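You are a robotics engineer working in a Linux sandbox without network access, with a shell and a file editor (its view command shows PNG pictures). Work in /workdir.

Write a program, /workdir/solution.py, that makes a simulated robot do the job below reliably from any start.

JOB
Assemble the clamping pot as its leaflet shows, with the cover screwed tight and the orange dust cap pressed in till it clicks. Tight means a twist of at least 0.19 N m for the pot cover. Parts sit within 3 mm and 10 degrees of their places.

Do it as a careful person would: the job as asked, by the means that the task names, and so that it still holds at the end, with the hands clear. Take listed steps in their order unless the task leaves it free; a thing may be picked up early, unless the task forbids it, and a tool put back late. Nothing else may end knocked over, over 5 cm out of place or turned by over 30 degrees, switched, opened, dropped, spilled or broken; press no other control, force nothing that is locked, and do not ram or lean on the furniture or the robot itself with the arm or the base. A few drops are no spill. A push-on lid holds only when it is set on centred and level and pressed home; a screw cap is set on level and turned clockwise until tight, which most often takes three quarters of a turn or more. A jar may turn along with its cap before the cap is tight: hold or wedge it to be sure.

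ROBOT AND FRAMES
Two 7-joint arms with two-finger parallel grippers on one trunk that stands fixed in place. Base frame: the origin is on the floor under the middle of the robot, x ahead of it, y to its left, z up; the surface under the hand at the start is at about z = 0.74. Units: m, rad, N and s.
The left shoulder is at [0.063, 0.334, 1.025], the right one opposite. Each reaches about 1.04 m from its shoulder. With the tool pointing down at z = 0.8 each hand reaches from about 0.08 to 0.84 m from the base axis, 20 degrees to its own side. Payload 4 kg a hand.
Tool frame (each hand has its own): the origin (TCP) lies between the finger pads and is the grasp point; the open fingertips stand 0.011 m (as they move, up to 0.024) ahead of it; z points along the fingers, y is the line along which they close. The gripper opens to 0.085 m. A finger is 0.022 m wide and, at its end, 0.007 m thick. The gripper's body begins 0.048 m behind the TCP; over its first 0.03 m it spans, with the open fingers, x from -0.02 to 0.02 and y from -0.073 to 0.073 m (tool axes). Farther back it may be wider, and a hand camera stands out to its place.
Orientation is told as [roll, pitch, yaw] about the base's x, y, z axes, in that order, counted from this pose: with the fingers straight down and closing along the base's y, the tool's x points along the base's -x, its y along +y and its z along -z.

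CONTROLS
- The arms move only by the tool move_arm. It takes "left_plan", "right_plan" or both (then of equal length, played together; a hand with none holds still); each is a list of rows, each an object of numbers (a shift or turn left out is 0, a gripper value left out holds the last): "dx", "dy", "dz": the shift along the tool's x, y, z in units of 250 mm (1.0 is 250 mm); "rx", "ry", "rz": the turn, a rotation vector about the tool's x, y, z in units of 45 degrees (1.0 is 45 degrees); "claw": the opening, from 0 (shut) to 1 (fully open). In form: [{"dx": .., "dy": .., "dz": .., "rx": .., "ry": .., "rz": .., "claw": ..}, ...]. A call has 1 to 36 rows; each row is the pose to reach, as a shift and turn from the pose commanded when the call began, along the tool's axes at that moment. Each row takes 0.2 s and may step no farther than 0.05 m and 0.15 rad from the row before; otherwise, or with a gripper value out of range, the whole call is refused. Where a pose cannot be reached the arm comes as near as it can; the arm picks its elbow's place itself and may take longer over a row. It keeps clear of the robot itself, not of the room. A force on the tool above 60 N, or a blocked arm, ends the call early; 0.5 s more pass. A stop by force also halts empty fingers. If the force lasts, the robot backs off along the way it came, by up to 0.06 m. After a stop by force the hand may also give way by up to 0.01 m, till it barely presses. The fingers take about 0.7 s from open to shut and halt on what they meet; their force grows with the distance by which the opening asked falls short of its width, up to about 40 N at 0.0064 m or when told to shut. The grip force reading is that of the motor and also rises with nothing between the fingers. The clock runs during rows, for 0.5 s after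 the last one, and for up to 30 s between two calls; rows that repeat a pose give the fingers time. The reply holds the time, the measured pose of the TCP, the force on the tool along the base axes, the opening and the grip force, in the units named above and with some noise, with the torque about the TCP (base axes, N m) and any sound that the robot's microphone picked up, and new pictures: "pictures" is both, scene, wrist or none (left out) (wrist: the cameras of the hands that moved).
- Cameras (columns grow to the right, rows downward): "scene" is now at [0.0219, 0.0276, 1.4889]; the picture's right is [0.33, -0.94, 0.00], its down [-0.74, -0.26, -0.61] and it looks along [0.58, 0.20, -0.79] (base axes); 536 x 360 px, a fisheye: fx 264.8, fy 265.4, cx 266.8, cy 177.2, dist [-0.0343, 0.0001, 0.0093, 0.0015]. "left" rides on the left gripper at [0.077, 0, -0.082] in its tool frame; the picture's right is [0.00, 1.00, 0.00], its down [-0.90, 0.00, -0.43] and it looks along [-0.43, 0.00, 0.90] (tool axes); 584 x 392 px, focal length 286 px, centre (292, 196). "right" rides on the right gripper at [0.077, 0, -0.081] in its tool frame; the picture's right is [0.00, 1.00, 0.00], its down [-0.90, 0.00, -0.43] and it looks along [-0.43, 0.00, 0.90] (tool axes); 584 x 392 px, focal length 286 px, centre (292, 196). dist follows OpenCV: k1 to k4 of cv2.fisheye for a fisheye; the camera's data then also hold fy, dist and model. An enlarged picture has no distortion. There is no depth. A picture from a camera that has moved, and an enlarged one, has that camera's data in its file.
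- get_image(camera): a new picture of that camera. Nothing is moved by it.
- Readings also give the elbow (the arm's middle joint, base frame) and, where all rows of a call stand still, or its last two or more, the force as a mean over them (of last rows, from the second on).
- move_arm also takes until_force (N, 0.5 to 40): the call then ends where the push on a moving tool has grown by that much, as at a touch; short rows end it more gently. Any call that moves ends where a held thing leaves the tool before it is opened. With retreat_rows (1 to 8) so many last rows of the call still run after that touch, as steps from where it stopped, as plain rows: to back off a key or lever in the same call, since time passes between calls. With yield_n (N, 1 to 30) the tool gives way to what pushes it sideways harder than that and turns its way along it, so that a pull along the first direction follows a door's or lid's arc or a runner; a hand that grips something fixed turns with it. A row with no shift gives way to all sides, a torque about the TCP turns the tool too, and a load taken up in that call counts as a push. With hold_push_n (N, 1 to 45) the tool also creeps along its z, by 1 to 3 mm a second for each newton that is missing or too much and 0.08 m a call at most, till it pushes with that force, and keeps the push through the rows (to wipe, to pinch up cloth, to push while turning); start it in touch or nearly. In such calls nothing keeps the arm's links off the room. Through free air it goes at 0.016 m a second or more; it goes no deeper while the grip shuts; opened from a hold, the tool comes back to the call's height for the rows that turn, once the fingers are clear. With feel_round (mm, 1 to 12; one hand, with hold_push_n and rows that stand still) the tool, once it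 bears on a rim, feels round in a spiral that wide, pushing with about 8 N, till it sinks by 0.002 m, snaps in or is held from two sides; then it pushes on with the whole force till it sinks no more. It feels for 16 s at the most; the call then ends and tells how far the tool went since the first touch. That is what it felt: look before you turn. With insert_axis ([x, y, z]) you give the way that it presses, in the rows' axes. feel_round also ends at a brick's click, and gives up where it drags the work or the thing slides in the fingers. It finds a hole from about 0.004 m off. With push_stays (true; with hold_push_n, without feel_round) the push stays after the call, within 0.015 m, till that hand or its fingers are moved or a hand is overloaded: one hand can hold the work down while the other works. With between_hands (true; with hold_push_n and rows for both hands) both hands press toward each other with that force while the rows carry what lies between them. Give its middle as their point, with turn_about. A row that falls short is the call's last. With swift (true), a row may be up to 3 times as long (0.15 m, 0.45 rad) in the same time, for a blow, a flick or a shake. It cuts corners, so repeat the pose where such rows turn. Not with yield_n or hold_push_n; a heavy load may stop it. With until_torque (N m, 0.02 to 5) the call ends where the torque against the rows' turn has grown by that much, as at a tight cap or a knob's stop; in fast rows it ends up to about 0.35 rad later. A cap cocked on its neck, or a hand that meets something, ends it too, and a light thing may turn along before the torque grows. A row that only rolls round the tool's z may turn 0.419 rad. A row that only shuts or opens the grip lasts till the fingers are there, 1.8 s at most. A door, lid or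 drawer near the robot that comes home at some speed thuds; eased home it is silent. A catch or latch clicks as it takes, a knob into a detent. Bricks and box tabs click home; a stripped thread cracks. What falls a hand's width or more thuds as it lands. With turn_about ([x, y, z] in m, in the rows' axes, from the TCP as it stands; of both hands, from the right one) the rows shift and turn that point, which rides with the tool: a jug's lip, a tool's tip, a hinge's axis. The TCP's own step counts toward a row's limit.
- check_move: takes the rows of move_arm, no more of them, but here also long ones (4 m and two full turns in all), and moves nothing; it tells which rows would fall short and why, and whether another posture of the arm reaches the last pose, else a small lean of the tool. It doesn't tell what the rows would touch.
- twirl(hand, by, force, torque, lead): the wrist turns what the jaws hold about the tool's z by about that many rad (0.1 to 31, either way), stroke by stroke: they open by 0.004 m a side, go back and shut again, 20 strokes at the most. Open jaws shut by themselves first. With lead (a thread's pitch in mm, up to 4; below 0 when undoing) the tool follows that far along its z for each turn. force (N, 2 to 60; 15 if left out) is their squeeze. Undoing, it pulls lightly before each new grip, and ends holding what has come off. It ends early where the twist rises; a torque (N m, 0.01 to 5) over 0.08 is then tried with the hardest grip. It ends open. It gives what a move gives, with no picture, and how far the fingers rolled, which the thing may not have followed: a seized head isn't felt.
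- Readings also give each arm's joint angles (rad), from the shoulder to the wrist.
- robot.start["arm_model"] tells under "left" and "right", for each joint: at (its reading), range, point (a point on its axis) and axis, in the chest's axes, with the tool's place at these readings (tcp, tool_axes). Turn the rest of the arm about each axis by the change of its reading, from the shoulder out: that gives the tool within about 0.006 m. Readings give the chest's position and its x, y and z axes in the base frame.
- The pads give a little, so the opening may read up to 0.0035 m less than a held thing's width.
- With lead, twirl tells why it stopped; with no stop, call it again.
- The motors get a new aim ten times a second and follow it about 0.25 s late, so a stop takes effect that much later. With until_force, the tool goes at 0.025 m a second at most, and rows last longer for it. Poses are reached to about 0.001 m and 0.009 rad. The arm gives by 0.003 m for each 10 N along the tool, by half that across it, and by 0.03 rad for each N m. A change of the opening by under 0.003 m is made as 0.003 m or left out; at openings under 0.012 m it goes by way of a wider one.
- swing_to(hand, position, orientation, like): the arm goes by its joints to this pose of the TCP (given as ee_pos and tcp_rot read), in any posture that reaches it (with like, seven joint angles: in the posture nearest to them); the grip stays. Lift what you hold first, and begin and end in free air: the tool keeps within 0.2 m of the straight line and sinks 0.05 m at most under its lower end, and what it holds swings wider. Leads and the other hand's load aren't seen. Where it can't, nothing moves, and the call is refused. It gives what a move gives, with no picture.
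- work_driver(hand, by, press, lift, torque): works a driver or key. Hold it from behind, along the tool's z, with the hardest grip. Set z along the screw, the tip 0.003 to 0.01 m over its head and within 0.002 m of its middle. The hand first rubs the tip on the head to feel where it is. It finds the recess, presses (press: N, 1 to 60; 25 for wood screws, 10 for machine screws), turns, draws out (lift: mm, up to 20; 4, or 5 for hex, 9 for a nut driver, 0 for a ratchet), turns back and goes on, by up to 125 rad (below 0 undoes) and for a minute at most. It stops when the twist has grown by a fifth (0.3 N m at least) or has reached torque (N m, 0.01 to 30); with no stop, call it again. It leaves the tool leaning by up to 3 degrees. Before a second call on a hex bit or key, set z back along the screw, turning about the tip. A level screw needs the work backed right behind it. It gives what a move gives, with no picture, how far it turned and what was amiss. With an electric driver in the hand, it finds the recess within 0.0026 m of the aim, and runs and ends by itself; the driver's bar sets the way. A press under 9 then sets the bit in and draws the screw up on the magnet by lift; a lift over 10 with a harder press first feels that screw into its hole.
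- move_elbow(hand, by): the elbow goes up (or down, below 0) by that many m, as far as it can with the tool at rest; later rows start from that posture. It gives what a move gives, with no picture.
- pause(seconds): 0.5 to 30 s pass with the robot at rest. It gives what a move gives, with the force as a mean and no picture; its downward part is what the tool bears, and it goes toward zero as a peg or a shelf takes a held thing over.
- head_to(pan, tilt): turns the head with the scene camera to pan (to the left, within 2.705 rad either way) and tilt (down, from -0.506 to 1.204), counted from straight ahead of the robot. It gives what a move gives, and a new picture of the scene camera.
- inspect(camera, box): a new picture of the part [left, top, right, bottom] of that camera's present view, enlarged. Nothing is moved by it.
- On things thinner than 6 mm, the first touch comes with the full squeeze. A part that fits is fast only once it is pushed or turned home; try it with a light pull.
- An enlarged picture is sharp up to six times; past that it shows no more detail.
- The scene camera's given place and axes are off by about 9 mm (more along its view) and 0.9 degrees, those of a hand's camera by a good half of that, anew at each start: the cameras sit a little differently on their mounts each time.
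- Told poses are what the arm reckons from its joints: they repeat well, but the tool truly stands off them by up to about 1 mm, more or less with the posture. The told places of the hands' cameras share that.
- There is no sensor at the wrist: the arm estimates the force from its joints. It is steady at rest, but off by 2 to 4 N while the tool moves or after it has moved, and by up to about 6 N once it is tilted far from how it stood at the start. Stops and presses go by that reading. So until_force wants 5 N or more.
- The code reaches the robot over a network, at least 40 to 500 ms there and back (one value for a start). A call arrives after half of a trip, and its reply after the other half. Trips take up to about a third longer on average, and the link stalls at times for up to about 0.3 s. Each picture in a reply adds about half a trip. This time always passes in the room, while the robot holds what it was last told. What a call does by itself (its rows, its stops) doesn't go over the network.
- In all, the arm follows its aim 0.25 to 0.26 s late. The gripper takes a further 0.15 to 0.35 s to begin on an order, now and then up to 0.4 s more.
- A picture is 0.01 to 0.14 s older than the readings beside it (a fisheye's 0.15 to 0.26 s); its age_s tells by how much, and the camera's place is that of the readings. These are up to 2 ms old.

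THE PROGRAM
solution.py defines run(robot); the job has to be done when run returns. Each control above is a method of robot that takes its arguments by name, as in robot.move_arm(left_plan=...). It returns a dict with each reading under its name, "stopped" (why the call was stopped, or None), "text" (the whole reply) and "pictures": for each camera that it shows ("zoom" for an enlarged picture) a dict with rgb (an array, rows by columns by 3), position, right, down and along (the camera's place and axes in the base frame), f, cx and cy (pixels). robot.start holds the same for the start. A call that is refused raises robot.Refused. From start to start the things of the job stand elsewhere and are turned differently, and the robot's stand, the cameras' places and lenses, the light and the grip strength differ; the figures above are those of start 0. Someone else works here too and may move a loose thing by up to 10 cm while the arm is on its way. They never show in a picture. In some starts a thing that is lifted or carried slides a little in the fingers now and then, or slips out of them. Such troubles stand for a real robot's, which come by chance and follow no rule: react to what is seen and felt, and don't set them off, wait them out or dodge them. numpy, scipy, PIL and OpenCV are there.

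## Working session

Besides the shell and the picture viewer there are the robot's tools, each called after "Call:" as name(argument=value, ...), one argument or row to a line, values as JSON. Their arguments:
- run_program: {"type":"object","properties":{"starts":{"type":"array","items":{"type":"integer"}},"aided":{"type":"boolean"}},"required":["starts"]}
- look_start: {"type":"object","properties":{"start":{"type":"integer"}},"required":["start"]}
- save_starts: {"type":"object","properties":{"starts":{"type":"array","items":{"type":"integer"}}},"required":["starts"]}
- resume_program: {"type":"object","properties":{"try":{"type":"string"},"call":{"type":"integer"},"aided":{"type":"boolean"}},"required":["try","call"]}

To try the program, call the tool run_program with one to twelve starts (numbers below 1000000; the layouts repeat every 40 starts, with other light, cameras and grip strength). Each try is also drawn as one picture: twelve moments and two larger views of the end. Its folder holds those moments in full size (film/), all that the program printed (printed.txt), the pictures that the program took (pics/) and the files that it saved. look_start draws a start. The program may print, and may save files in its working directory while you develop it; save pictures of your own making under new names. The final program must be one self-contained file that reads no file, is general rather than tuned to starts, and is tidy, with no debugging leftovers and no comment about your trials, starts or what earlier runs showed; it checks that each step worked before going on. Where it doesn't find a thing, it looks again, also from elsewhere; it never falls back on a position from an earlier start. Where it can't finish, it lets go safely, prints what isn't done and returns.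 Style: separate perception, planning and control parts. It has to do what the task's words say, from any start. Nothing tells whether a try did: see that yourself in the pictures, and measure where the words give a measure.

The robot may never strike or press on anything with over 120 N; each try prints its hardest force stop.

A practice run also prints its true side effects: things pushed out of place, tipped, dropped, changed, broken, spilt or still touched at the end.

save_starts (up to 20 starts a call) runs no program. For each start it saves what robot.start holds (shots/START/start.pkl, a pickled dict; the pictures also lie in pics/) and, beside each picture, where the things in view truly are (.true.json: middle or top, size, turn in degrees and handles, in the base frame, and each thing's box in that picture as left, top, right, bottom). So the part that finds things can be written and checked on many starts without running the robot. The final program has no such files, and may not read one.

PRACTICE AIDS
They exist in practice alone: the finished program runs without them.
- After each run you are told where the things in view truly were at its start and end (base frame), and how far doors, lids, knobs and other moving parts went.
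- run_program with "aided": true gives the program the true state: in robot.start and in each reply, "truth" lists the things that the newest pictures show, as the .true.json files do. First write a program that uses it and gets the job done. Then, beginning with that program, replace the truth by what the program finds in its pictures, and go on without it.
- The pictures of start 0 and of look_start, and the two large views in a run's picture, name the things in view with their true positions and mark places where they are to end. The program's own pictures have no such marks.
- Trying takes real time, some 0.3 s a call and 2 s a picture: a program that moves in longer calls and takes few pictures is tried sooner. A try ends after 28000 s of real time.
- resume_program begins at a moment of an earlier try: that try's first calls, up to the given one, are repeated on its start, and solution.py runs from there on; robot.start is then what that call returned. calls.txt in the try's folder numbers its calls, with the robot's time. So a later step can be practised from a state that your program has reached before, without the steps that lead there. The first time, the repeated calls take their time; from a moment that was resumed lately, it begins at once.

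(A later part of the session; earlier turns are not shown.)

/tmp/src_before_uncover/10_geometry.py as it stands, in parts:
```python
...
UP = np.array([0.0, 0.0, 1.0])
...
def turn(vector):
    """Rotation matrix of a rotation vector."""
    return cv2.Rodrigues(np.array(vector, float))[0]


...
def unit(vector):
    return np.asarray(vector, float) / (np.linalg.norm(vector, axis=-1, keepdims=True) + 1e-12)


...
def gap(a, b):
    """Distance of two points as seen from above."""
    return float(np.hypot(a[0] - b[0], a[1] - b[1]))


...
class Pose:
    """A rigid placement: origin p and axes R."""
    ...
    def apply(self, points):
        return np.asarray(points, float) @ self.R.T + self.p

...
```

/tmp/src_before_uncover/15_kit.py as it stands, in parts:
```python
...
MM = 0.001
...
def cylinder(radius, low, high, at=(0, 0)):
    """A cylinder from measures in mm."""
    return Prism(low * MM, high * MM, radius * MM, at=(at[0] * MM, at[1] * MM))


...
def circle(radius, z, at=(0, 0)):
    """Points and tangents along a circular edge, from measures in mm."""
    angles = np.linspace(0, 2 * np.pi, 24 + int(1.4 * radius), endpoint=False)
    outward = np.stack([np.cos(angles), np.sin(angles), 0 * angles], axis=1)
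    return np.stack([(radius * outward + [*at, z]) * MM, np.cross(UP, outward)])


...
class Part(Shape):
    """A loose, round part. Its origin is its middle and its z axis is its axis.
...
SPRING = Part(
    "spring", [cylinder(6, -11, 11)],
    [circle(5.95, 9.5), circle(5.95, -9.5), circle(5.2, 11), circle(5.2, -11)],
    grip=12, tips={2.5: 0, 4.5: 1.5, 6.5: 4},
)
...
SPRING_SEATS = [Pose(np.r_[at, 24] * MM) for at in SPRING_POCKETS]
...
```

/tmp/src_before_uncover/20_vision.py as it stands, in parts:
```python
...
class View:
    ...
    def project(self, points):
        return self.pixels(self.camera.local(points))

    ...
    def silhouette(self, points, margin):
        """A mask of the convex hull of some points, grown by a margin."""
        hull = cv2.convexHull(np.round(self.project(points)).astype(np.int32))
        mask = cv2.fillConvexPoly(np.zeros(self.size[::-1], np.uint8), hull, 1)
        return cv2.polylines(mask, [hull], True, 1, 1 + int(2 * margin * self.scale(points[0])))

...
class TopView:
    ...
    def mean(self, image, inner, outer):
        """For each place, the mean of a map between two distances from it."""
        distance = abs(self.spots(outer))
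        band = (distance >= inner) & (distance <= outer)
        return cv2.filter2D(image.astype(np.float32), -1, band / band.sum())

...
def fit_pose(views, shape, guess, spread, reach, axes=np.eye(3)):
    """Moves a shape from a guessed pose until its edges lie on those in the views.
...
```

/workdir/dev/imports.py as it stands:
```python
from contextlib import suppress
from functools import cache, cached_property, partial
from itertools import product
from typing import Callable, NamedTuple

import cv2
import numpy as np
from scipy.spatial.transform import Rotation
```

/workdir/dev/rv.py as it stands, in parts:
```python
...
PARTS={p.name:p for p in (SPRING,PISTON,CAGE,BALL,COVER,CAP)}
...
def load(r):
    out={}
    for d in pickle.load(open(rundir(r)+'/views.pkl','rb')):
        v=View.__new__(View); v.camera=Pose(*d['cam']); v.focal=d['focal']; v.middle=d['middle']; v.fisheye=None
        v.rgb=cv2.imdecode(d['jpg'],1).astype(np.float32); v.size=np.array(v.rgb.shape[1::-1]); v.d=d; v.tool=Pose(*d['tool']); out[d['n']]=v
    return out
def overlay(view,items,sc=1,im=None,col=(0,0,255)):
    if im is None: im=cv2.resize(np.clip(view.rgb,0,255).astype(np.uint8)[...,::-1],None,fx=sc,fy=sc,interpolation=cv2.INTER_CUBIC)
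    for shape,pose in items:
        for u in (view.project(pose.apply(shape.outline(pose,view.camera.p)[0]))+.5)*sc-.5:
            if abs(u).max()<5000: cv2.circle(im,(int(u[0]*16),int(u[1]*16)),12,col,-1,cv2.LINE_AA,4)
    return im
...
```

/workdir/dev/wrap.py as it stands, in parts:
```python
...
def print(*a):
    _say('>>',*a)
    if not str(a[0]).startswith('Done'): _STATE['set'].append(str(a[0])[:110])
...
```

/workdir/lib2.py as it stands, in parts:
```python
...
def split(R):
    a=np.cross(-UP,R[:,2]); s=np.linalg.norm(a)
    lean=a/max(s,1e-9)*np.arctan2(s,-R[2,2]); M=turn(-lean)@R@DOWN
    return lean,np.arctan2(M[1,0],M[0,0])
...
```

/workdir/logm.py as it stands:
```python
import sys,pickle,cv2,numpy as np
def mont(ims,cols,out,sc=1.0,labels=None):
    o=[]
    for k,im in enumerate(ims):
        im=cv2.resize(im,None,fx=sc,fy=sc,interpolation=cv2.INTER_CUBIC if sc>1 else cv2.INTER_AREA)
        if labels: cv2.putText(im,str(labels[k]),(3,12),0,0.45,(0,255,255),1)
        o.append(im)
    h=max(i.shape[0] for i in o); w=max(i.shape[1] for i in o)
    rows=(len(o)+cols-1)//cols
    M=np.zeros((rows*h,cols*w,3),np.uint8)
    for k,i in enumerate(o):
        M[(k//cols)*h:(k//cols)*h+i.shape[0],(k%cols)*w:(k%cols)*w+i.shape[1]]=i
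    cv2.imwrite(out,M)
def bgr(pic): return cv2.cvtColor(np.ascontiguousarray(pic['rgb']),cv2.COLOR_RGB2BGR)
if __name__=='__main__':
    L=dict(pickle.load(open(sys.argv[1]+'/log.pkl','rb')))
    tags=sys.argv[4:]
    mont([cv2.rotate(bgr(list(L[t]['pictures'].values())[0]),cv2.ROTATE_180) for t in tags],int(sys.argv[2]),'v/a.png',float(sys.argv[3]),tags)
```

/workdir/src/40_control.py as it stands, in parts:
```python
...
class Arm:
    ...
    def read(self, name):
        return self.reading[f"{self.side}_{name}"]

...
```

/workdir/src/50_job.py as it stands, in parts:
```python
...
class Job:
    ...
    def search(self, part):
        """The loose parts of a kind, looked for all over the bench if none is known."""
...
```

```bash
cd /workdir && cat dev/wrap.py; head -60 runs/076_start300/log.txt | cut -c1-220; cat runs/075_start300/pics/266_zoom.json; sed -n '/^class View/,/^class TopView/p' src/20_vision.py
```

```text
# ---- development logging
import builtins as _b, pickle as _pk, traceback as _tb, time as _time
_LOG=open('log.txt','w'); _VIEWS=[]; _STATE={'job':None,'n':0,'set':[]}
def _say(*a):
    j=_STATE['job']; t=max(x.reading['clock'] for x in j.arms) if j else 0
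    _b.print('%6.1f #%d'%(t,_STATE['n']),*a,file=_LOG,flush=True)
def print(*a):
    _say('>>',*a)
    if not str(a[0]).startswith('Done'): _STATE['set'].append(str(a[0])[:110])
def _r(x,n=1): return np.round(np.array(x,float)*1000,n).tolist()
def _ps(p,rel=True):
    b=_STATE['job'].bench.base.p if rel else 0
    return '%s t%.0f y%.0f'%(_r(p.p-b),np.degrees(p.tilt),np.degrees(p.yaw))
def _hook(owner,name,after):
    f=getattr(owner,name) if owner else globals()[name]
    def g(*a,**k):
        r=f(*a,**k)
        try: after(r,*a,**k)
        except Exception: _say('LOGFAIL',_tb.format_exc())
        return r
    setattr(owner,name,g) if owner else globals().__setitem__(name,g)
class _Robot:
    def __init__(s,r): s.r=r; s.start=r.start; s.Refused=r.Refused
    def __getattr__(s,n):
        def g(**k):
            _STATE['n']+=1; o=getattr(s.r,n)(**k)
            if n=='inspect': _STATE['truth']=o.get('truth')
            h=[l for l in o['text'].split('\n') if l.startswith(('heard','fingers rolled')) or 'since the first' in l]
            if h or (o.get('stopped') and 'force on the tool changed' not in o['stopped']): _say('   ',n,(o.get('stopped') or '')[:110],h,o.get('heard',''))
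            return o
        return g
def _look(v,arm,point,field):
    _VIEWS.append(dict(n=_STATE['n'],jpg=cv2.imencode('.png',v.rgb.clip(0,255).astype(np.uint8))[1],cam=(v.camera.p,v.camera.R),focal=v.focal,middle=v.middle,side=arm.side,tool=(arm.pose.p,arm.pose.R),width=arm.width,truth=_STATE.get('truth'),items=[])); v.rec=_VIEWS[-1]
_NAMES={SPRING:'die spring',PISTON:'pot piston',CAGE:'ball cage',BALL:'steel ball',COVER:'pot cover',CAP:'dust cap'}
def _true(v,part,pose):
    T=v.rec['truth'] or []; c=[t for t in T if t['name']==_NAMES[part]]
    if not c or 'B' not in _STATE: return ''
    off=np.r_[(_STATE['B']-_STATE['job'].bench.base.p)[:2],0]; t=min(c,key=lambda t:np.linalg.norm(t['centre']-pose.p))
    return 'ERR%s tilt%s'%(_r(pose.p+off-t['centre']),t['tilt'])
def _item(v,part,pose): v.rec['items'].append((part.name,pose.p,pose.R))
_hook(Arm,'look',_look)
def _upd(r,bench,v,level=0):
    for s in r: _item(v,s.part,s.pose)
    _say('  see',' '.join('%s%s%s q%.1f'%(s.part.name[:3],_r(s.pose.p-bench.base.p,0 if len(r)>5 else 1),'t%.0f'%np.degrees(s.pose.tilt) if s.pose.tilt>.05 else '',s.quality) for s in r).replace('.0,',',').replace('.0]',']').replace(', ',','))
_hook(Bench,'update',_upd)
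_hook(None,'calibrate',lambda r,V,P:_say('cal',len(V),_r(r[0].p),_r(Rotation.from_matrix(r[0].R).as_rotvec()),_ps(r[1],0),'yaw %.4f q%.2f'%(r[1].yaw,r[2])))
def _meas(r,a,b,bench,seen): _item(b,r.part,r.pose); _say('  measure',r.part.name,_ps(r.pose),'d',_r(r.pose.p-seen.pose.p),'q%.2f'%r.quality,_true(b,r.part,r.pose))
_hook(None,'measure',_meas)
def _slip(v,part,tool,held):
    T=v.rec['truth'] or []; c=[t for t in T if t['name']==_NAMES[part]]; v.rec['held']=(part.name,held.p,held.R)
    if not c or 'B' not in _STATE: return ''
    off=np.r_[(_STATE['B']-_STATE['job'].bench.base.p)[:2],0]; p=(tool@held).p; t=min(c,key=lambda t:np.linalg.norm(t['centre']-p))
    return 'TRUEd%s'%_r(tool.local(t['centre']-off)-held.p)
def _hand(r,v,part,tool,held): _item(v,part,tool@r[0]); _say('  inhand d',_r(r[0].p-held.p),'rot %.1f'%np.degrees(angle_between(r[0].R,held.R)),'q%.2f'%r[1],_true(v,part,tool@r[0]),_slip(v,part,tool,held))
_hook(None,'measure_in_hand',_hand)
_hook(None,'find_tucked_ball',lambda r,v,b,p:_say('  tucked',r and (_ps(r.pose),round(r.quality,2),_true(v,BALL,r.pose))))
_hook(None,'find_clutter',lambda r,v,b,s:r and _say('  clutter',[round(float(x.aside(s.pose.p))*1000) for x in r]))
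_hook(Job,'close_in',lambda m,*a:_say('MOVE',m.seen.part.name,m.arm.side,'final' if m.final else 'aside','merit %.1f open %.0f'%(m.merit,m.opening*1000),'pick',_ps(m.pick),'place',_ps(m.place)))
_hook(Arm,'feel_to',lambda r,arm,z,step,force:_say('  feel',r,'dz %.1f'%((arm.pose.p[2]-z)*1000),'dxy',_r((arm.pose.p-arm.aim.p)[:2]),'F',np.round(arm.read('ft_force')).tolist()))
_hook(Arm,'home_in',lambda r,arm,g:np.linalg.norm(arm.pose.p-g.p)>.0004 and _say('  home',_r(arm.pose.p-g.p),'%.3f'%angle_between(arm.pose.R,g.R)))
_hook(Arm,'set_fingers',lambda r,arm,w:_say('  fingers %.1f -> %.1f'%(w*1000,arm.width*1000)))
_hook(Arm,'park',lambda r,arm:_say('park',arm.side,np.round(arm.read('joint angles'),2).tolist()))
_hook(Job,'empty_seats',lambda r,*a:_say('  empty',len(r)))
_hook(Job,'prepare',lambda r,j:_say('board yaw %.4f'%j.bench.base.yaw,'offset',_r(j.arms[1].offset)))
_hook(None,'height_over',lambda r,v,part,seat:_say('  height',r and round(r*1000,1),_true(v,part,seat)))
_init=Job.__init__
def _ini(s,r): _init(s,r); _STATE['job']=s
Job.__init__=_ini
_Set=Setback.__init__
def _seti(s,*a):
    _Set(s,*a); j=_STATE['job']; _say('   !',a[0],'q',np.round(j.arm.read('joint angles'),2).tolist(),'at',_r(j.arm.pose.p,0))
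Setback.__init__=_seti
_run=run
def run(robot):
    for t in robot.start.get('truth',[]):
        if t['name']=='clamping pot base': _STATE['B']=np.array(t['centre'])
    try: _run(_Robot(robot))
    except Exception: _say(_tb.format_exc()); _STATE['set'].append('CRASH '+_tb.format_exc()[-300:])
    _pk.dump(_VIEWS,open('views.pkl','wb')); _say('end cpu %.0f'%_time.process_time())
    _b.print('; '.join(_STATE['set'])[-500:] or 'clean')
   8.6 #1 park right [-0.54, 0.15, 0.2, 1.77, -0.03, 1.23, 0.04]
  16.3 #2 park left [-0.55, 0.15, 0.2, 1.77, -0.03, 1.23, 0.05]
  42.0 #15 cal 5 [12.1, 3.9, -1.6] [10.8, 6.9, 0.4] [600.4, -179.7, 748.0] t0 y-0 yaw -0.0005 q0.96
  47.8 #17   see cov[44,-238.9,34.8] q0.9 dus[-52.1,-137.4,12]t12 q0.7
  51.7 #19   see dus[-51.6,-137.8,12.9]t12 q0.7
  55.6 #21   see cag[-76,155,7] q1.0 dus[-52,-138,13]t11 q0.7 spr[-12,144,11] q0.7 bal[21,131,6] q0.6 bal[87,104,6] q0.7 bal[-106,78,6] q0.6
  61.9 #23 park right [-0.53, 0.15, 0.21, 1.77, -0.03, 1.23, 0.04]
  87.6 #35 cal 5 [-0.1, -3.6, -1.4] [-5.6, -2.6, -9.3] [598.7, -181.1, 748.0] t0 y1 yaw 0.0104 q0.97
  91.8 #37   see cag[-75,155,7] q1.0 pis[-103,316,10] q1.0 spr[-31,337,11] q1.0 spr[-10,143,11] q0.5 spr[-32,218,11] q1.0 bal[-104,75,6] q0.7
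  95.6 #39   see spr[137,201,3] q1.0 spr[-32,335,11] q1.0 spr[-10,142,11] q0.4 spr[-34,217,11] q0.5 bal[88,102,6] q0.7 bal[22,128,6] q0.6
  95.6 #39 board yaw -0.0018 offset [-1.7, -1.4, 0.0]
  95.6 #39 >> Done: find the base on its board.
 102.9 #41 park left [-0.65, 0.14, 0.08, 1.78, -0.01, 1.23, 0.03]
 107.6 #43   see spr[-12.2,143.6,11] q1.0 bal[20.9,130.3,6] q0.8
 111.7 #45   measure spring [-12.0, 143.3, 11.0] t0 y0 d [0.2, -0.3, -0.0] q0.91 
 111.7 #45 MOVE spring right final merit -1.0 open 22 pick [-12.0, 143.3, 38.0] t0 y40 place [15.0, 15.0, 51.0] t0 y40
 119.0 #50   home [0.3, -0.3, 0.3] 0.004
 121.1 #51   feel False dz -0.4 dxy [-0.2, 0.4] F [1.0, 0.0, 1.0]
 123.0 #52   fingers 0.0 -> 12.1
 124.5 #53   feel False dz -0.2 dxy [-0.3, 0.0] F [0.0, -2.0, -0.0]
 127.4 #55   inhand d [-0.2, 0.1, 0.0] rot 0.0 q0.80  
 131.7 #58   home [-0.5, -0.9, 0.5] 0.011
 134.0 #59   feel False dz -0.0 dxy [0.9, -0.5] F [-0.0, 0.0, 1.0]
 137.9 #62   home [-0.4, 0.1, 0.1] 0.005
 142.7 #64   feel False dz 2.9 dxy [0.1, 0.2] F [-2.0, -2.0, 6.0]
 144.0 #65   fingers 18.0 -> 18.4
 149.0 #68   see spr[16,17.2,24] q0.5
 149.0 #68   empty 3
 153.0 #70   see spr[-33.2,218.5,10.9] q1.0
 157.6 #72   measure spring [-33.0, 218.1, 11.0] t0 y0 d [0.2, -0.4, 0.1] q1.00 
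 157.6 #72 MOVE spring right final merit -0.2 open 22 pick [-33.0, 218.1, 38.0] t0 y-0 place [-15.0, 15.0, 51.0] t0 y-40
 164.9 #77   home [-0.4, -0.7, 0.3] 0.006
 167.0 #78   feel False dz -0.9 dxy [0.0, -0.2] F [2.0, -1.0, -0.0]
 168.7 #79   fingers 0.0 -> 12.1
 170.1 #80   feel False dz -0.3 dxy [0.6, 0.1] F [0.0, 0.0, 1.0]
 173.7 #82   inhand d [0.0, -0.1, 0.0] rot 0.0 q0.80  
 180.2 #86   feel False dz 0.2 dxy [0.1, -0.1] F [0.0, -1.0, -0.0]
 184.1 #89   home [0.2, 0.5, -0.4] 0.005
 188.8 #91   feel False dz 2.7 dxy [-0.1, -0.1] F [-1.0, -1.0, 7.0]
 190.1 #92   fingers 18.0 -> 18.4
 195.9 #95   see spr[-14.5,15.2,23.9] q0.7 spr[16.2,17.1,24] q0.5
 195.9 #95   empty 2
 200.3 #97   see spr[135.7,201.2,3.1] q1.0
 200.3 #97   clutter [30, 41, 42, 51, 53]
 204.0 #99   measure spring [135.7, 201.2, 3.0] t0 y0 d [-0.0, -0.0, -0.1] q1.00 
 204.0 #99 MOVE spring right final merit -2.2 open 22 pick [129.4, 197.6, 29.0] t17 y30 place [-20.6, -19.6, 50.0] t17 y40
 211.3 #104   home [0.3, 0.5, -0.2] 0.006
 213.4 #105   feel False dz 0.1 dxy [-0.2, -0.2] F [0.0, -2.0, 0.0]
 215.3 #106   fingers 0.0 -> 12.1
 216.8 #107   feel False dz 0.8 dxy [-0.3, -0.4] F [0.0, -3.0, -1.0]
 220.7 #109   inhand d [-0.0, 0.0, -0.0] rot 0.0 q0.77  
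 225.0 #112   home [0.9, 0.4, 0.1] 0.008
 227.3 #113   feel False dz -0.4 dxy [-0.2, -0.6] F [1.0, 0.0, 2.0]
 235.2 #117   feel True dz 2.8 dxy [0.0, -0.1] F [1.0, -2.0, 1.0]
 236.9 #118   fingers 18.0 -> 18.4
 241.7 #121   see spr[-14.7,15.2,23.9] q0.7 spr[-14.9,-14.9,24] q1.0 spr[15.9,17,24] q0.5
 241.7 #121   empty 1
 246.6 #123   see spr[-31.4,336.4,11] q1.0
 250.5 #125   measure spring [-31.3, 336.2, 11.0] t0 y-3 d [0.1, -0.2, -0.0] q1.00 
 250.5 #125 MOVE spring right final merit -1.0 open 22 pick [-31.3, 336.2, 38.0] t0 y40 place [15.0, -15.0, 51.0] t0 y-40
{"position": [0.5997, -0.1792, 0.9829], "right": [0.2721, -0.9623, -0.0015], "down": [-0.944, -0.2672, 0.1936], "along": [-0.1868, -0.0512, -0.9811], "f": 675.8, "cx": 333.4, "cy": 336.7, "age_s": 0.039}class View:
    """One picture, with its colours set right by `gains`, and the camera that took it."""

    def __init__(self, picture, gains=1.0):
        axes = np.array([picture["right"], picture["down"], picture["along"]]).T
        self.camera = Pose(picture["position"], Rotation.from_matrix(axes).as_matrix())
        self.focal = np.array([picture["f"], picture.get("fy", picture["f"])])
        self.middle = np.array([picture["cx"], picture["cy"]]) - 0.5
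        self.fisheye = picture.get("dist") if picture.get("model") == "fisheye" else None
        self.rgb = cv2.GaussianBlur(np.minimum(picture["rgb"] * gains, 255).astype(np.float32), (0, 0), 0.7)
        self.size = np.array(self.rgb.shape[1::-1])

    def pixels(self, seen):
        """Pixels of points given in the camera's own axes."""
        flat = seen[..., :2] / np.maximum(seen[..., 2:], 1e-3)
        if self.fisheye is not None:
            spread = np.linalg.norm(flat, axis=-1, keepdims=True) + 1e-9
            angle = np.arctan(spread)
            flat = flat / spread * angle * np.polyval([*self.fisheye[::-1], 1], angle**2)
        return flat * self.focal + self.middle

    def project(self, points):
        return self.pixels(self.camera.local(points))

    def scale(self, point):
        """Pixels per metre at a point."""
        return self.focal[0] / max(self.camera.local(point)[2], 0.01)

    def contains(self, pixels, margin=0.0):
        return np.all((pixels > margin) & (pixels < self.size - 1 - margin), axis=-1)

    def shows(self, point, radius):
        """Whether a round thing lies wholly in the picture."""
        return bool(self.contains(self.project(point), radius * self.scale(point)))

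    @cached_property
    def bright(self):
        """The picture with its dark tones spread out."""
        return 16 * np.sqrt(self.rgb + 2)

    @cached_property
    def yellow(self):
        return has_colour(self.rgb, YELLOW).astype(np.uint8)

    def silhouette(self, points, margin):
        """A mask of the convex hull of some points, grown by a margin."""
        hull = cv2.convexHull(np.round(self.project(points)).astype(np.int32))
        mask = cv2.fillConvexPoly(np.zeros(self.size[::-1], np.uint8), hull, 1)
        return cv2.polylines(mask, [hull], True, 1, 1 + int(2 * margin * self.scale(points[0])))

    def along_ray(self, point, z):
        """The point at height z that is seen at the same pixel."""
        ray = point - self.camera.p
        return self.camera.p + ray * (z - self.camera.p[2]) / ray[2]

    def ground_point(self, pixel, z):
        flat = (np.asarray(pixel) - self.middle) / self.focal
        return self.along_ray(self.camera.apply([*flat, 1.0]), z)


def sample(image, pixels):
    return cv2.remap(image, pixels.astype(np.float32), None, cv2.INTER_LINEAR, None, cv2.BORDER_REPLICATE)


def tints(rgb):
    """How much redder, and how much bluer, than green the pixels are (log ratios)."""
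    red, green, blue = np.moveaxis(np.log(rgb + 10), -1, 0)
    return red - green, blue - green


def has_colour(rgb, colour):
    (least_red, most_red), (least_blue, most_blue) = colour
    red, blue = tints(rgb)
    return (red > least_red) & (red < most_red) & (blue > least_blue) & (blue < most_blue)


def colour_gains(rgb, true_colour=(1.0, 1.0, 1.0)):
    """The gains that undo a camera's colour cast, from pixels that mostly have a known colour."""
    lit = rgb[rgb[..., 1] > 30].astype(float)
    return true_colour / np.median(lit / lit[:, 1:2], axis=0) if len(lit) else np.ones(3)


BOARD_COLOUR = (0.77, 1.0, 1.34)
# Colours as ranges of the two tints.
YELLOW = (-0.08, 0.42), (-9, -0.42)
BRASS = (-0.1, 0.42), (-9, -0.1)
ORANGE = (0.45, 1.0), (-0.7, -0.1)
RED = (0.35, 9), (-0.3, 0.3)
BLUE = (-9, -0.12), (0.14, 9)
GREY = (-0.15, 0.15), (-0.14, 0.16)


class TopView:
```

```bash
cd /workdir && sed -n '/^class Arm/,$p' src/40_control.py; grep -n -i "spring" src/15_kit.py; sed -n '/^BASE = /,/^$/p' src/15_kit.py; sed -n '/^def match/,$p' src/20_vision.py
```

```text
class Arm:
    """Moves an arm in the bench's coordinates, which differ from its own by a small offset."""

    def __init__(self, robot, side):
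        self.robot, self.side, self.reading = robot, side, robot.start
        self.sign = 1.0 if side == "left" else -1.0
        self.offset, self.skew, self.gains = np.zeros(3), Pose(), np.ones(3)
        self.aim, self.parked, self.heard = self.pose, False, ""
        chest = Pose(robot.start["chest position"], np.transpose(robot.start["chest axes"]))
        self.reach = Reach(chest.apply(robot.start["arm_model"][side]["point"][1]))
        self.lens = View(robot.start["pictures"][side])
        self.mount = self.pose.inverse() @ self.lens.camera
        rest = self.reach.shoulder + [0.27, 0.23 * self.sign, 0.0]
        self.rest = Pose(rest, attitude(self.reach.azimuth(rest) + np.pi))

    def read(self, name):
        return self.reading[f"{self.side}_{name}"]

    @property
    def pose(self):
        axes = Rotation.from_euler("xyz", self.read("tcp_rot")).as_matrix() @ POINTING_DOWN
        return Pose(self.read("ee_pos") - self.offset, axes)

    @property
    def width(self):
        return self.read("width")

    def call(self, control, **arguments):
        """Runs one of the robot's controls and keeps its readings."""
        try:
            self.reading, self.parked = getattr(self.robot, control)(**arguments), False
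        except self.robot.Refused as refusal:
            raise Setback(f"{control} was refused: {refusal}") from refusal
        self.heard += self.reading.get("heard", "")
        return self.reading["stopped"]

    def play(self, poses, width=None, **options):
        """Takes the tool through poses, one a row. Returns why it was stopped, or None."""
        while poses:
            rows = []
            for pose in poses[:36]:
                step = self.aim.inverse() @ pose
                spin = Rotation.from_matrix(step.R).as_rotvec()
                if np.linalg.norm(spin) > 2.9:
                    break
                row = dict(zip(("dx", "dy", "dz", "rx", "ry", "rz"), np.r_[step.p / 0.25, spin / (np.pi / 4)].tolist()))
                rows.append(row if width is None else {**row, "claw": float(min(width / FULL_OPENING, 1.0))})
            stopped = self.call("move_arm", **{f"{self.side}_plan": rows}, **options)
            self.aim, poses = poses[len(rows) - 1], poses[len(rows) :]
            if stopped:
                self.aim = self.pose
                if "left the tool" in stopped:
                    raise Setback("the part slipped out of the fingers")
                return stopped
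            astray = np.linalg.norm(self.aim.p - self.pose.p) > 0.012 or angle_between(self.aim.R, self.pose.R) > 0.06
            if astray and not options:
                self.reach.barred = self.reach.barred[-2:] + [self.reach.wrist(self.aim)]
                self.aim = self.pose
                raise Cramped(f"the {self.side} arm fell short")
        return None

    def follow(self, poses, width=None):
        """Goes through free air from pose to pose and comes to rest at the last."""
        stopped = self.play(poses + poses[-1:] * 2, width)
        if stopped:
            raise Setback(f"the {self.side} arm was {stopped}")
        self.aim = self.pose

    def go(self, goal, step=0.01, width=None):
        self.follow(between(self.reach, self.aim, goal, step), width)

    def home_in(self, goal):
        """Makes up for what is left between the tool and a goal close by."""
        for _ in range(3):
            apart = np.linalg.norm(self.pose.apply([0, 0, 0.03]) - goal.apply([0, 0, 0.03]))
            if apart < 0.3 * MM and angle_between(self.pose.R, goal.R) < 0.01:
                break
            self.go(goal)

    def feel_to(self, z, step, force):
        """Takes the tool straight down or up to a height, unless a force holds it. Returns whether one does."""
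        line = self.aim
        for _ in range(4):
            before = self.aim.p[2]
            if not self.play(between(self.reach, self.aim, line.at_height(z), step), until_force=force):
                return False
            self.aim = line.at_height(self.pose.p[2])
            if abs(before - self.aim.p[2]) < 0.4 * MM:
                break
        return True

    def set_fingers(self, width):
        """Opens or shuts the fingers where they are, without pressing up or down."""
        self.play([self.aim.at_height(self.pose.p[2])] * 3, width)

    def shut_slowly(self):
        """Shuts the fingers by small steps, which ease a ball out of their way instead of flicking it."""
        for width in np.arange(self.width - 3 * MM, 0.011, -3 * MM):
            self.play([self.aim.at_height(self.pose.p[2])], width)
        self.set_fingers(0.0)

    def twirl(self, by, torque):
        """Turns a threaded part until the twist rises to a torque. Returns how far, or None if it doesn't rise."""
        rolled, per_call, lead = 0.0, float(np.clip(by, -12, 12)), float(np.sign(by)) * THREAD_PITCH_MM
        while rolled < abs(by):
            stopped = self.call("twirl", hand=self.side, by=per_call, force=30, torque=torque, lead=lead)
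            self.aim = self.pose
            rolled += max(abs(self.reading["fingers rolled"]), 2.0)
            if stopped:
                return rolled if "torque asked for" in stopped else None
        return None

    def rise(self, by, step=0.01):
        self.go(self.aim.raised(by), step)

    def park(self):
        """Brings the empty hand to rest beside the robot, with the arm in its plain posture."""
        joints = [-self.sign * self.reach.azimuth(self.rest.p), 0.0, 0.0, 2.0, 0.0, 1.1, 0.0]
        orientation = Rotation.from_matrix(self.rest.R @ POINTING_DOWN).as_euler("xyz")
        position = self.rest.p + self.offset
        self.call("swing_to", hand=self.side, position=position.tolist(), orientation=orientation.tolist(), like=joints)
        self.aim, self.parked = self.pose, True

    def look(self, point, field):
        """An enlarged picture that spans `field` across at a point."""
        seen = (self.pose @ self.mount @ self.skew).local(point)
        half = np.clip(field / 2 * self.lens.focal[0] / seen[2], self.lens.size[0] / 12, self.lens.size[0] / 2)
        half = half * self.lens.size / self.lens.size[0]
        middle = np.clip(self.lens.pixels(seen), half, self.lens.size - half)
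        box = np.r_[middle - half, middle + half].astype(int).tolist()
        view = View(self.robot.inspect(camera=self.side, box=box)["pictures"]["zoom"], self.gains)
        view.camera = (view.camera @ self.skew).shifted(-self.offset)
        return view
127:SPRING_POCKETS = 15 * CORNERS
137:           *(circle(7, 21.9, at) for at in SPRING_POCKETS), *(circle(3, 11.4, at) for at in PINS)],
138:    hollows=[cylinder(7, 13, 22, at) for at in SPRING_POCKETS],
148:SPRING = Part(
149:    "spring", [cylinder(6, -11, 11)],
175:FALLEN_TILTS = {SPRING: [np.radians(90)], CAP: [np.radians(53), np.radians(110)]}
178:SPRING_SEATS = [Pose(np.r_[at, 24] * MM) for at in SPRING_POCKETS]
BASE = Shape(
    body=[box((55, 55), 0, 11.5), cylinder(33, 11, 21), cylinder(31.4, 11, 22), cylinder(7.5, 22, 46.5),
          cylinder(6, 22, 48)],
    edges=[rectangle((55, 55), 0.3), rectangle((55.1, 55.1), 11.2), circle(31.4, 22.2), circle(6, 48),
           *(circle(7, 21.9, at) for at in SPRING_POCKETS), *(circle(3, 11.4, at) for at in PINS)],
    hollows=[cylinder(7, 13, 22, at) for at in SPRING_POCKETS],
)
BOARD_SLAB = box((149, 339), -8, 0, (-30, 0))
BOARD = Shape(
    body=[BOARD_SLAB, *(box(half, 0, 12, at) for half, at in RACKS)],
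    edges=[rectangle(half, 11.9, at) for half, at in RACKS],
    hollows=[*(cylinder(7, 4, 12, (45, 145 + 45 * k)) for k in range(4)),
             *(cylinder(6, 8, 12, (-5, 170 + 45 * k)) for k in range(3)), cylinder(10.6, 4, 12, (-85, -150))],
)

def match_edges(view, shape, pose, reach):
    """Looks for an edge within `reach` of each visible edge point of the shape."""
    points, tangents = shape.outline(pose, view.camera.p)
    shown = view.contains(view.project(pose.apply(points)), 3)
    points, tangents = points[shown], tangents[shown]
    if not len(points):
        return Match(view, points, np.zeros((0, 2)), np.zeros((0, 2)), 0)
    pixels = view.project(pose.apply(points))
    along = unit(view.project(pose.apply(points + 1e-4 * tangents)) - pixels)
    normals = along @ [[0, 1], [-1, 0]]
    reach = max(reach * view.scale(pose.p), 1.5)
    offsets = np.arange(-reach - 1, reach + 1.01, 0.5)
    lines = pixels[:, None] + offsets[:, None] * normals[:, None]
    profile = np.mean([sample(view.rgb, lines + k * along[:, None]) for k in (-1.5, 0, 1.5)], axis=0)
    steep = np.linalg.norm(profile[:, 2:] - profile[:, :-2], axis=2)
    before, here, after, offsets = steep[:, :-2], steep[:, 1:-1], steep[:, 2:], offsets[2:-2]
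    merit = np.sqrt(here) * ((here >= before) & (here >= after) & (here > 2.5))
    best = np.arange(len(points)), np.argmax(merit * np.exp(-0.5 * (offsets / reach) ** 2), axis=1)
    bend = np.minimum(before[best] - 2 * here[best] + after[best], -1e-6)
    shift = offsets[best[1]] + 0.25 * (before[best] - after[best]) / bend
    found = merit[best] > 0
    return Match(view, points[found], (pixels + shift[:, None] * normals)[found], normals[found], len(points))


def match_hull(view, shape, pose, reach):
    """Compares how far a shape, and the yellow within `reach` of it, extend in each direction."""
    points, normals = shape.edges[0], circle(8, 0)[1, :, :2]
    pixels = view.project(pose.apply(points))
    margin = reach + 2 / view.scale(pose.p)
    blob = cv2.findNonZero(view.yellow & view.silhouette(pose.apply(points), margin))
    if blob is None:
        return Match(view, points[:0], normals[:0], normals[:0], len(normals))
    hull = cv2.convexHull(blob)[:, 0]
    farthest = np.argmax(pixels @ normals.T, axis=0)
    seen = hull[np.argmax(hull @ normals.T, axis=0)]
    beyond = ((seen - pixels[farthest]) * normals).sum(1) / view.scale(pose.p)
    found = (beyond < reach + 0.7 / view.scale(pose.p)) & (beyond > -2 * reach) & view.contains(seen, 1)
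    return Match(view, points[farthest][found], seen[found], normals[found], len(normals))


def match(view, shape, pose, reach):
    return (match_hull if shape is SPRING else match_edges)(view, shape, pose, reach)


def solve(misses, values, spread, tolerance, rounds=3):
    """Robust least squares; each value is drawn towards zero as its `spread` allows."""
    for _ in range(rounds):
        now = misses(values)
        slopes = np.array([misses(values + 1e-6 * step) - now for step in np.eye(len(values))]) / 1e-6
        weighted = slopes * 0.1 / (tolerance**2 + now**2) / (1 + (now / tolerance / 2) ** 2)
        pull = 1 / np.square(spread)
        values = values - np.linalg.solve(weighted @ slopes.T + np.diag(pull), weighted @ now + pull * values)
    return values


def fit_pose(views, shape, guess, spread, reach, axes=np.eye(3)):
    """Moves a shape from a guessed pose until its edges lie on those in the views.

    `spread` tells how unsure the guess is, along and about the given axes. Returns the
    pose and the share of its edges that the worst view confirms.
    """

    def moved(values):
        return Pose(guess.p + axes @ values[:3], turn(axes @ values[3:]) @ guess.R)

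    def misses(values):
        pose = moved(values)
        return np.concatenate([found.misses(found.view.camera.inverse() @ pose) for found in matches])

    values = np.zeros(6)
    for within in np.geomspace(reach, 0.5 * MM, 7):
        matches = [match(view, shape, moved(values), within) for view in views]
        values = solve(misses, values, np.add(spread, 1e-6), within / 3, rounds=2)
    return moved(values), min(agreement(view, shape, moved(values)) for view in views)


def fit_leaning(views, part, guess, spread, reach):
    """Fits a disc that may lean on something. Of equally good fits, the one nearest the guess wins."""
    fits = [fit_pose(views, part, guess, [*spread, tilt, tilt, 0.1], reach) for tilt in (0, 0.15)]
    if 0.2 < max(quality for _, quality in fits) < 0.8:
        leaning = [Pose(guess.p, tipped(0.3, k * np.pi / 3) @ guess.R) for k in range(6)]
        fits += [fit_pose(views, part, pose, [*spread, 0.15, 0.15, 0.1], reach) for pose in leaning]
    return max(fits, key=lambda fit: fit[1] - 0.3 * np.linalg.norm(fit[0].axis - guess.axis))


def agreement(view, shape, pose):
    """The share of a shape's edges that the view shows where they should be."""
    found = match(view, shape, pose, 0.5 * MM)
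    tolerance = (0.4 if shape is SPRING else 0.2) * MM + 0.5 / view.scale(pose.p)
    return np.sum(abs(found.misses(view.camera.inverse() @ pose)) < tolerance) / max(found.expected, 30)
```

```bash
cd /workdir && python - <<'E'
exec(open('dev/rv.py').read().split("if __name__")[0])
V=load('76_300')
ims=[];lab=[]
for n in (68,95,121):
    v=V[n]; c=v.project(np.array([.6004,-.1797,.77])).astype(int)
    im=overlay(v,[(PARTS[a],Pose(p,R)) for a,p,R in v.d['items']],3)
    crop=lambda im:im[3*(c[1]-115):3*(c[1]+115),3*(c[0]-115):3*(c[0]+115)]
    ims.append(crop(im)); lab.append(str(n))
    if n!=95: ims.append(crop(cv2.resize(np.dstack([v.yellow*255]*3),None,fx=3,fy=3,interpolation=cv2.INTER_NEAREST))); lab.append('mask')
mont([ims[0],ims[1],ims[3],ims[4]],2,'/workdir/v/a.png',.8,['68','mask','121','mask'])
E
grep -h -B1 "empty" runs/0[4-7]*/log.txt | grep -c "see spr"
```

```text
370
```

View /workdir/v/a.png

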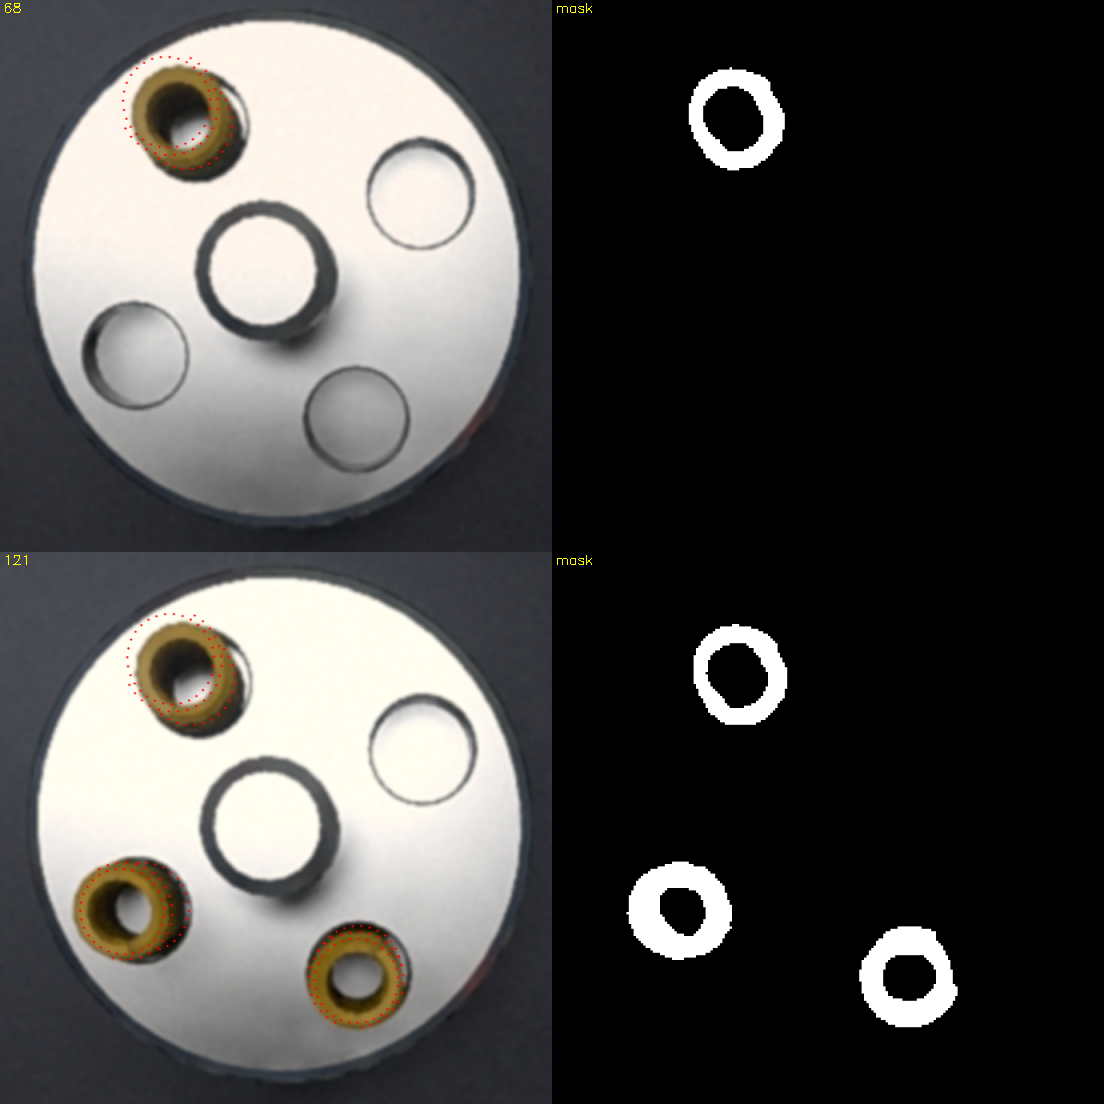

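```bash
cd /workdir && cat > dev/t_seat.py <<'E'
"""gaps of springs seen in the pot, over all logged runs"""
import re,glob,numpy as np
rows=[]
for f in sorted(glob.glob('/workdir/runs/0[3-9]*/log.txt')):
    L=open(f).read().split('\n'); yaw=None
    for i,l in enumerate(L):
        m=re.search(r'board yaw (\S+)',l)
        if m: yaw=float(m[1])
        if ' empty ' in l and 'see' in L[i-1] and 'spr[' in L[i-1] and yaw is not None:
            c,s=np.cos(yaw),np.sin(yaw)
            for m in re.finditer(r'spr\[([^\]]*)\](t\d+)? q([\d.]+)',L[i-1]):
                p=np.array([float(x) for x in m[1].split(',')]); q=np.array([c*p[0]+s*p[1],-s*p[0]+c*p[1]])
                if np.hypot(*q)<35: rows.append((np.hypot(*(abs(q)-15)),np.hypot(*q)-21.2,p[2],m[2],float(m[3]),f.split('/')[3],L[i-1].split()[1]))
g=np.array([r[0] for r in rows]); print(len(g),np.percentile(g,[50,90,99]).round(2)); print(np.histogram(g,[0,1,1.5,2,2.3,2.6,3,3.6,5,30])[0])
for r in sorted(rows,key=lambda r:-r[0])[:45]: print('%.1f out %.1f z %.1f'%r[:3],*r[3:])
E
python dev/t_seat.py; sed -n 146,156p src/15_kit.py
```

```text
1153 [0.57 1.7  2.3 ]
[841 140 136  25   9   2   0   0   0]
2.8 out 2.8 z 24.0 None 0.5 063_start409 #68
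2.6 out 2.6 z 24.0 None 0.5 063_start409 #96
2.4 out 2.3 z 24.0 None 0.5 076_start300 #68
2.4 out 2.4 z 24.0 None 0.5 076_start300 #95
2.4 out 2.4 z 24.0 None 0.5 054_start220 #141
2.4 out 2.3 z 24.0 None 0.5 056_start237 #141
2.4 out 2.2 z 24.0 None 0.5 076_start300 #148
2.4 out 2.2 z 24.0 None 0.5 063_start409 #175
2.4 out 2.3 z 24.0 None 0.5 063_start409 #150
2.4 out 2.3 z 24.0 None 0.5 064_start409 #144
2.3 out 2.3 z 24.0 None 0.5 054_start220 #115
2.3 out 2.1 z 24.0 None 0.5 056_start237 #117
2.3 out 2.3 z 24.0 None 0.5 064_start409 #64
2.3 out 2.1 z 24.0 None 0.5 063_start409 #200
2.3 out 2.3 z 24.0 None 0.5 054_start220 #88
2.3 out 2.3 z 24.0 None 0.6 064_start489 #136
2.2 out 2.2 z 24.0 None 0.5 054_start220 #62
2.2 out 2.2 z 24.0 None 0.5 064_start409 #92
2.2 out 2.1 z 24.0 None 0.5 076_start300 #121
2.2 out 2.0 z 24.0 None 0.6 056_start240 #70
2.1 out 2.1 z 24.0 None 0.5 055_start234 #113
2.1 out 2.1 z 24.0 None 0.5 052_start209 #158
2.1 out 2.1 z 24.0 None 0.5 064_start409 #118
2.1 out 1.9 z 24.0 None 0.5 056_start237 #90
2.1 out 2.0 z 24.0 None 0.5 063_start409 #122
2.1 out 2.1 z 24.0 None 0.5 056_start239 #143
2.1 out 2.1 z 24.0 None 0.5 052_start209 #63
2.1 out 2.1 z 24.0 None 0.5 054_start215 #90
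2.1 out 1.9 z 24.0 None 0.5 056_start237 #66
2.0 out 1.9 z 24.0 None 0.5 068_start260 #65
2.0 out 2.0 z 24.0 None 0.6 056_start239 #117
2.0 out 1.9 z 24.0 None 0.6 030_start35 #104
2.0 out 2.0 z 24.0 None 0.6 030_start34 #115
2.0 out 1.9 z 24.0 None 0.5 030_start34 #141
2.0 out 2.0 z 24.0 None 0.5 055_start234 #68
2.0 out 2.0 z 24.0 None 0.6 052_start209 #88
2.0 out 2.0 z 24.0 None 0.5 052_start209 #131
2.0 out 1.9 z 24.0 None 0.6 030_start35 #78
2.0 out 2.0 z 24.0 None 0.5 064_start489 #67
2.0 out 1.9 z 24.0 None 0.5 064_start329 #144
2.0 out 1.9 z 24.0 None 0.6 030_start37 #141
1.9 out 1.9 z 24.0 None 0.6 056_start239 #95
1.9 out 1.9 z 24.0 None 0.6 052_start201 #64
1.9 out 1.9 z 24.0 None 0.6 034_start40 #136
1.9 out 1.9 z 24.0 None 0.6 052_start201 #107
)

SPRING = Part(
    "spring", [cylinder(6, -11, 11)],
    [circle(5.95, 9.5), circle(5.95, -9.5), circle(5.2, 11), circle(5.2, -11)],
    grip=12, tips={2.5: 0, 4.5: 1.5, 6.5: 4},
)
PISTON = Part(
    "piston", [cylinder(28.3, -8.5, 2.4), cylinder(11.2, 2, 7.5), cylinder(10.2, 2, 8.5)],
    [circle(28.35, 2.5), circle(8.25, 8.5), circle(10.25, 8.6), circle(11.3, 3)],
    grip=56, tips={-6: 0, -4: 1.2, -2.5: 3},
```

```bash
cd /workdir && cat > dev/t_seat2.py <<'E'
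"""top-only refit of springs in the pot, over all logged runs"""
exec(open('/workdir/dev/rv.py').read().split("if __name__")[0])
import re,copy
from multiprocessing import Pool
_match=match
def match(view,shape,pose,reach): return (match_hull if getattr(shape,'name','')=='spring' else match_edges)(view,shape,pose,reach)
HEADS={z:Part("spring",[cylinder(6,-11,11)],[circle(5.95,9.5),circle(5.95,z),circle(5.2,11)],grip=12,tips={}) for z in (-2,1,4)}
def one(f):
    L=open(f).read().split('\n'); yaw=None; out=[]; V=None
    if not os.path.exists(f[:-7]+'views.pkl'): return []
    for i,l in enumerate(L):
        m=re.search(r'board yaw (\S+)',l)
        if m: yaw=float(m[1])
        if ' empty ' in l and 'see' in L[i-1] and 'spr[' in L[i-1] and yaw is not None:
            V=V or load(f[:-8]); n=int(L[i-1].split()[1][1:]); v=V[n]
            rel=[np.array([float(x) for x in m[1].split(',')])*MM for m in re.finditer(r'spr\[([^\]]*)\]',L[i-1])]
            sp=[Pose(p,R) for a,p,R in v.d['items'] if a=='spring']
            if len(rel)!=len(sp) or len(v.d['items'])>5: continue
            base=Pose(np.mean([s.p-r for s,r in zip(sp,rel)],axis=0),turn(UP*yaw))
            for s in sp:
                if gap(s.p,base.p)>.035: continue
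                seat=min((base@x for x in SPRING_SEATS),key=lambda x:gap(x.p,s.p))
                row=[gap(s.p,seat.p)/MM]
                for z,H in HEADS.items():
                    p,q=fit_pose([v],H,s,[3*MM,3*MM,0,0,0,0],2.5*MM); row+=[gap(p.p,seat.p)/MM]
                pts=seat.apply(SPRING.surface)
                a,b,c=(np.sum(v.yellow&v.silhouette(pts,by*MM)) for by in (5,1.2,1.6))
                row+=[100*(1-b/a),100*(1-c/a), gap(s.p,seat.p+.7*MM*unit((seat.p-base.p)*[1,1,0]))/MM]
                out.append(row)
    return out
if __name__=='__main__':
    R=np.array(sum(Pool(8).map(one,sorted(glob.glob('/workdir/runs/0[3-9]*/log.txt'))),[]))
    print(len(R)); print('full, head -2, 1, 4, outside1.2 %, outside1.6 %, shifted'); print(np.percentile(R,[50,90,99,100],axis=0).round(2))
E
time python dev/t_seat2.py; sed -n 60,125p src/15_kit.py
```

```text
1153
full, head -2, 1, 4, outside1.2 %, outside1.6 %, shifted
[[0.57 0.57 0.58 0.56 0.   0.   0.93]
 [1.68 1.15 0.98 0.9  0.   0.   1.34]
 [2.29 1.61 1.36 1.21 0.   0.   1.75]
 [2.82 2.04 1.74 1.43 0.   0.   2.14]]
    return np.stack([(radius * outward + [*at, z]) * MM, np.cross(UP, outward)])


def rectangle(half, z, at=(0, 0), per_side=16):
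    """Points and tangents along the edges of a level rectangle, from measures in mm."""
    corners = np.array([(1, 1, 0), (-1, 1, 0), (-1, -1, 0), (1, -1, 0)]) * [*half, 0] + [*at, z]
    sides = [np.linspace(corners[k - 1], corners[k], per_side, endpoint=False) * MM for k in range(4)]
    return np.hstack([np.stack([side, unit(np.gradient(side, axis=0))]) for side in sides])


class Shape:
    """A solid body, the hollows in it, and the sharp edges that a camera can find on it."""

    def __init__(self, body, edges, hollows=()):
        self.body, self.edges, self.hollows = body, np.hstack(edges), hollows

    def edges_from(self, eye, up):
        return self.edges

    def outline(self, pose, eye):
        """Points and tangents of the edges that can be seen from `eye`, in the shape's axes."""
        eye = pose.local(eye)
        edges = self.edges_from(eye, UP @ pose.R)
        steps = np.array([1, 2, 4, 7, 10, 14, 19, 25, 35]) * MM
        sight = edges[0] + steps[:, None, None] * unit(eye - edges[0])
        hidden = np.any([prism.holds(sight, 0.15 * MM) for prism in self.body], axis=(0, 1))
        return edges[:, ~hidden]


class Part(Shape):
    """A loose, round part. Its origin is its middle and its z axis is its axis.

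    `grip` is its width where it is held (mm). `tips` gives the heights (mm) at which the
    fingertips may stand on it, each with a cost for how poorly they then hold.
    """

    def __init__(self, name, body, edges, grip, tips, hollows=()):
        super().__init__(body, edges, hollows)
        self.name, self.grip, self.tips = name, grip * MM, tips
        self.radius = max(prism.radius for prism in body)
        self.half_height = max(prism.high for prism in body)
        self.small = self.radius < 10 * MM
        self.ledge = max((prism.high for prism in body if prism.radius > self.grip / 2 + MM), default=-self.half_height)
        self.rims = [np.vstack([circle(prism.radius / MM, z / MM)[0] for z in prism[:2]]) for prism in body]
        self.surface = np.vstack(self.rims)

    def stance(self, axes):
        """The height of the middle over a level support, for the part turned like this."""
        return -float((self.surface @ axes[2]).min())


class Ball(Part):
    """A mirror ball. Its edges are its contour and the image of the horizon on it."""

    def edges_from(self, eye, up):
        sight = unit(eye)
        ring = self.edges[0] / self.radius
        contour = ring @ turn(arc_between(UP, sight)).T
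        horizon = unit(sight + ring @ turn(arc_between(UP, up)).T - 0.15 * up)
        loops = [np.stack([loop, np.roll(loop, 1, 0) - np.roll(loop, -1, 0)]) for loop in (contour, horizon)]
        return np.hstack(loops) * self.radius

    def outline(self, pose, eye):
        return self.edges_from(pose.local(eye), UP @ pose.R)


real	0m28.175s
user	0m47.057s
sys	0m7.454s
```

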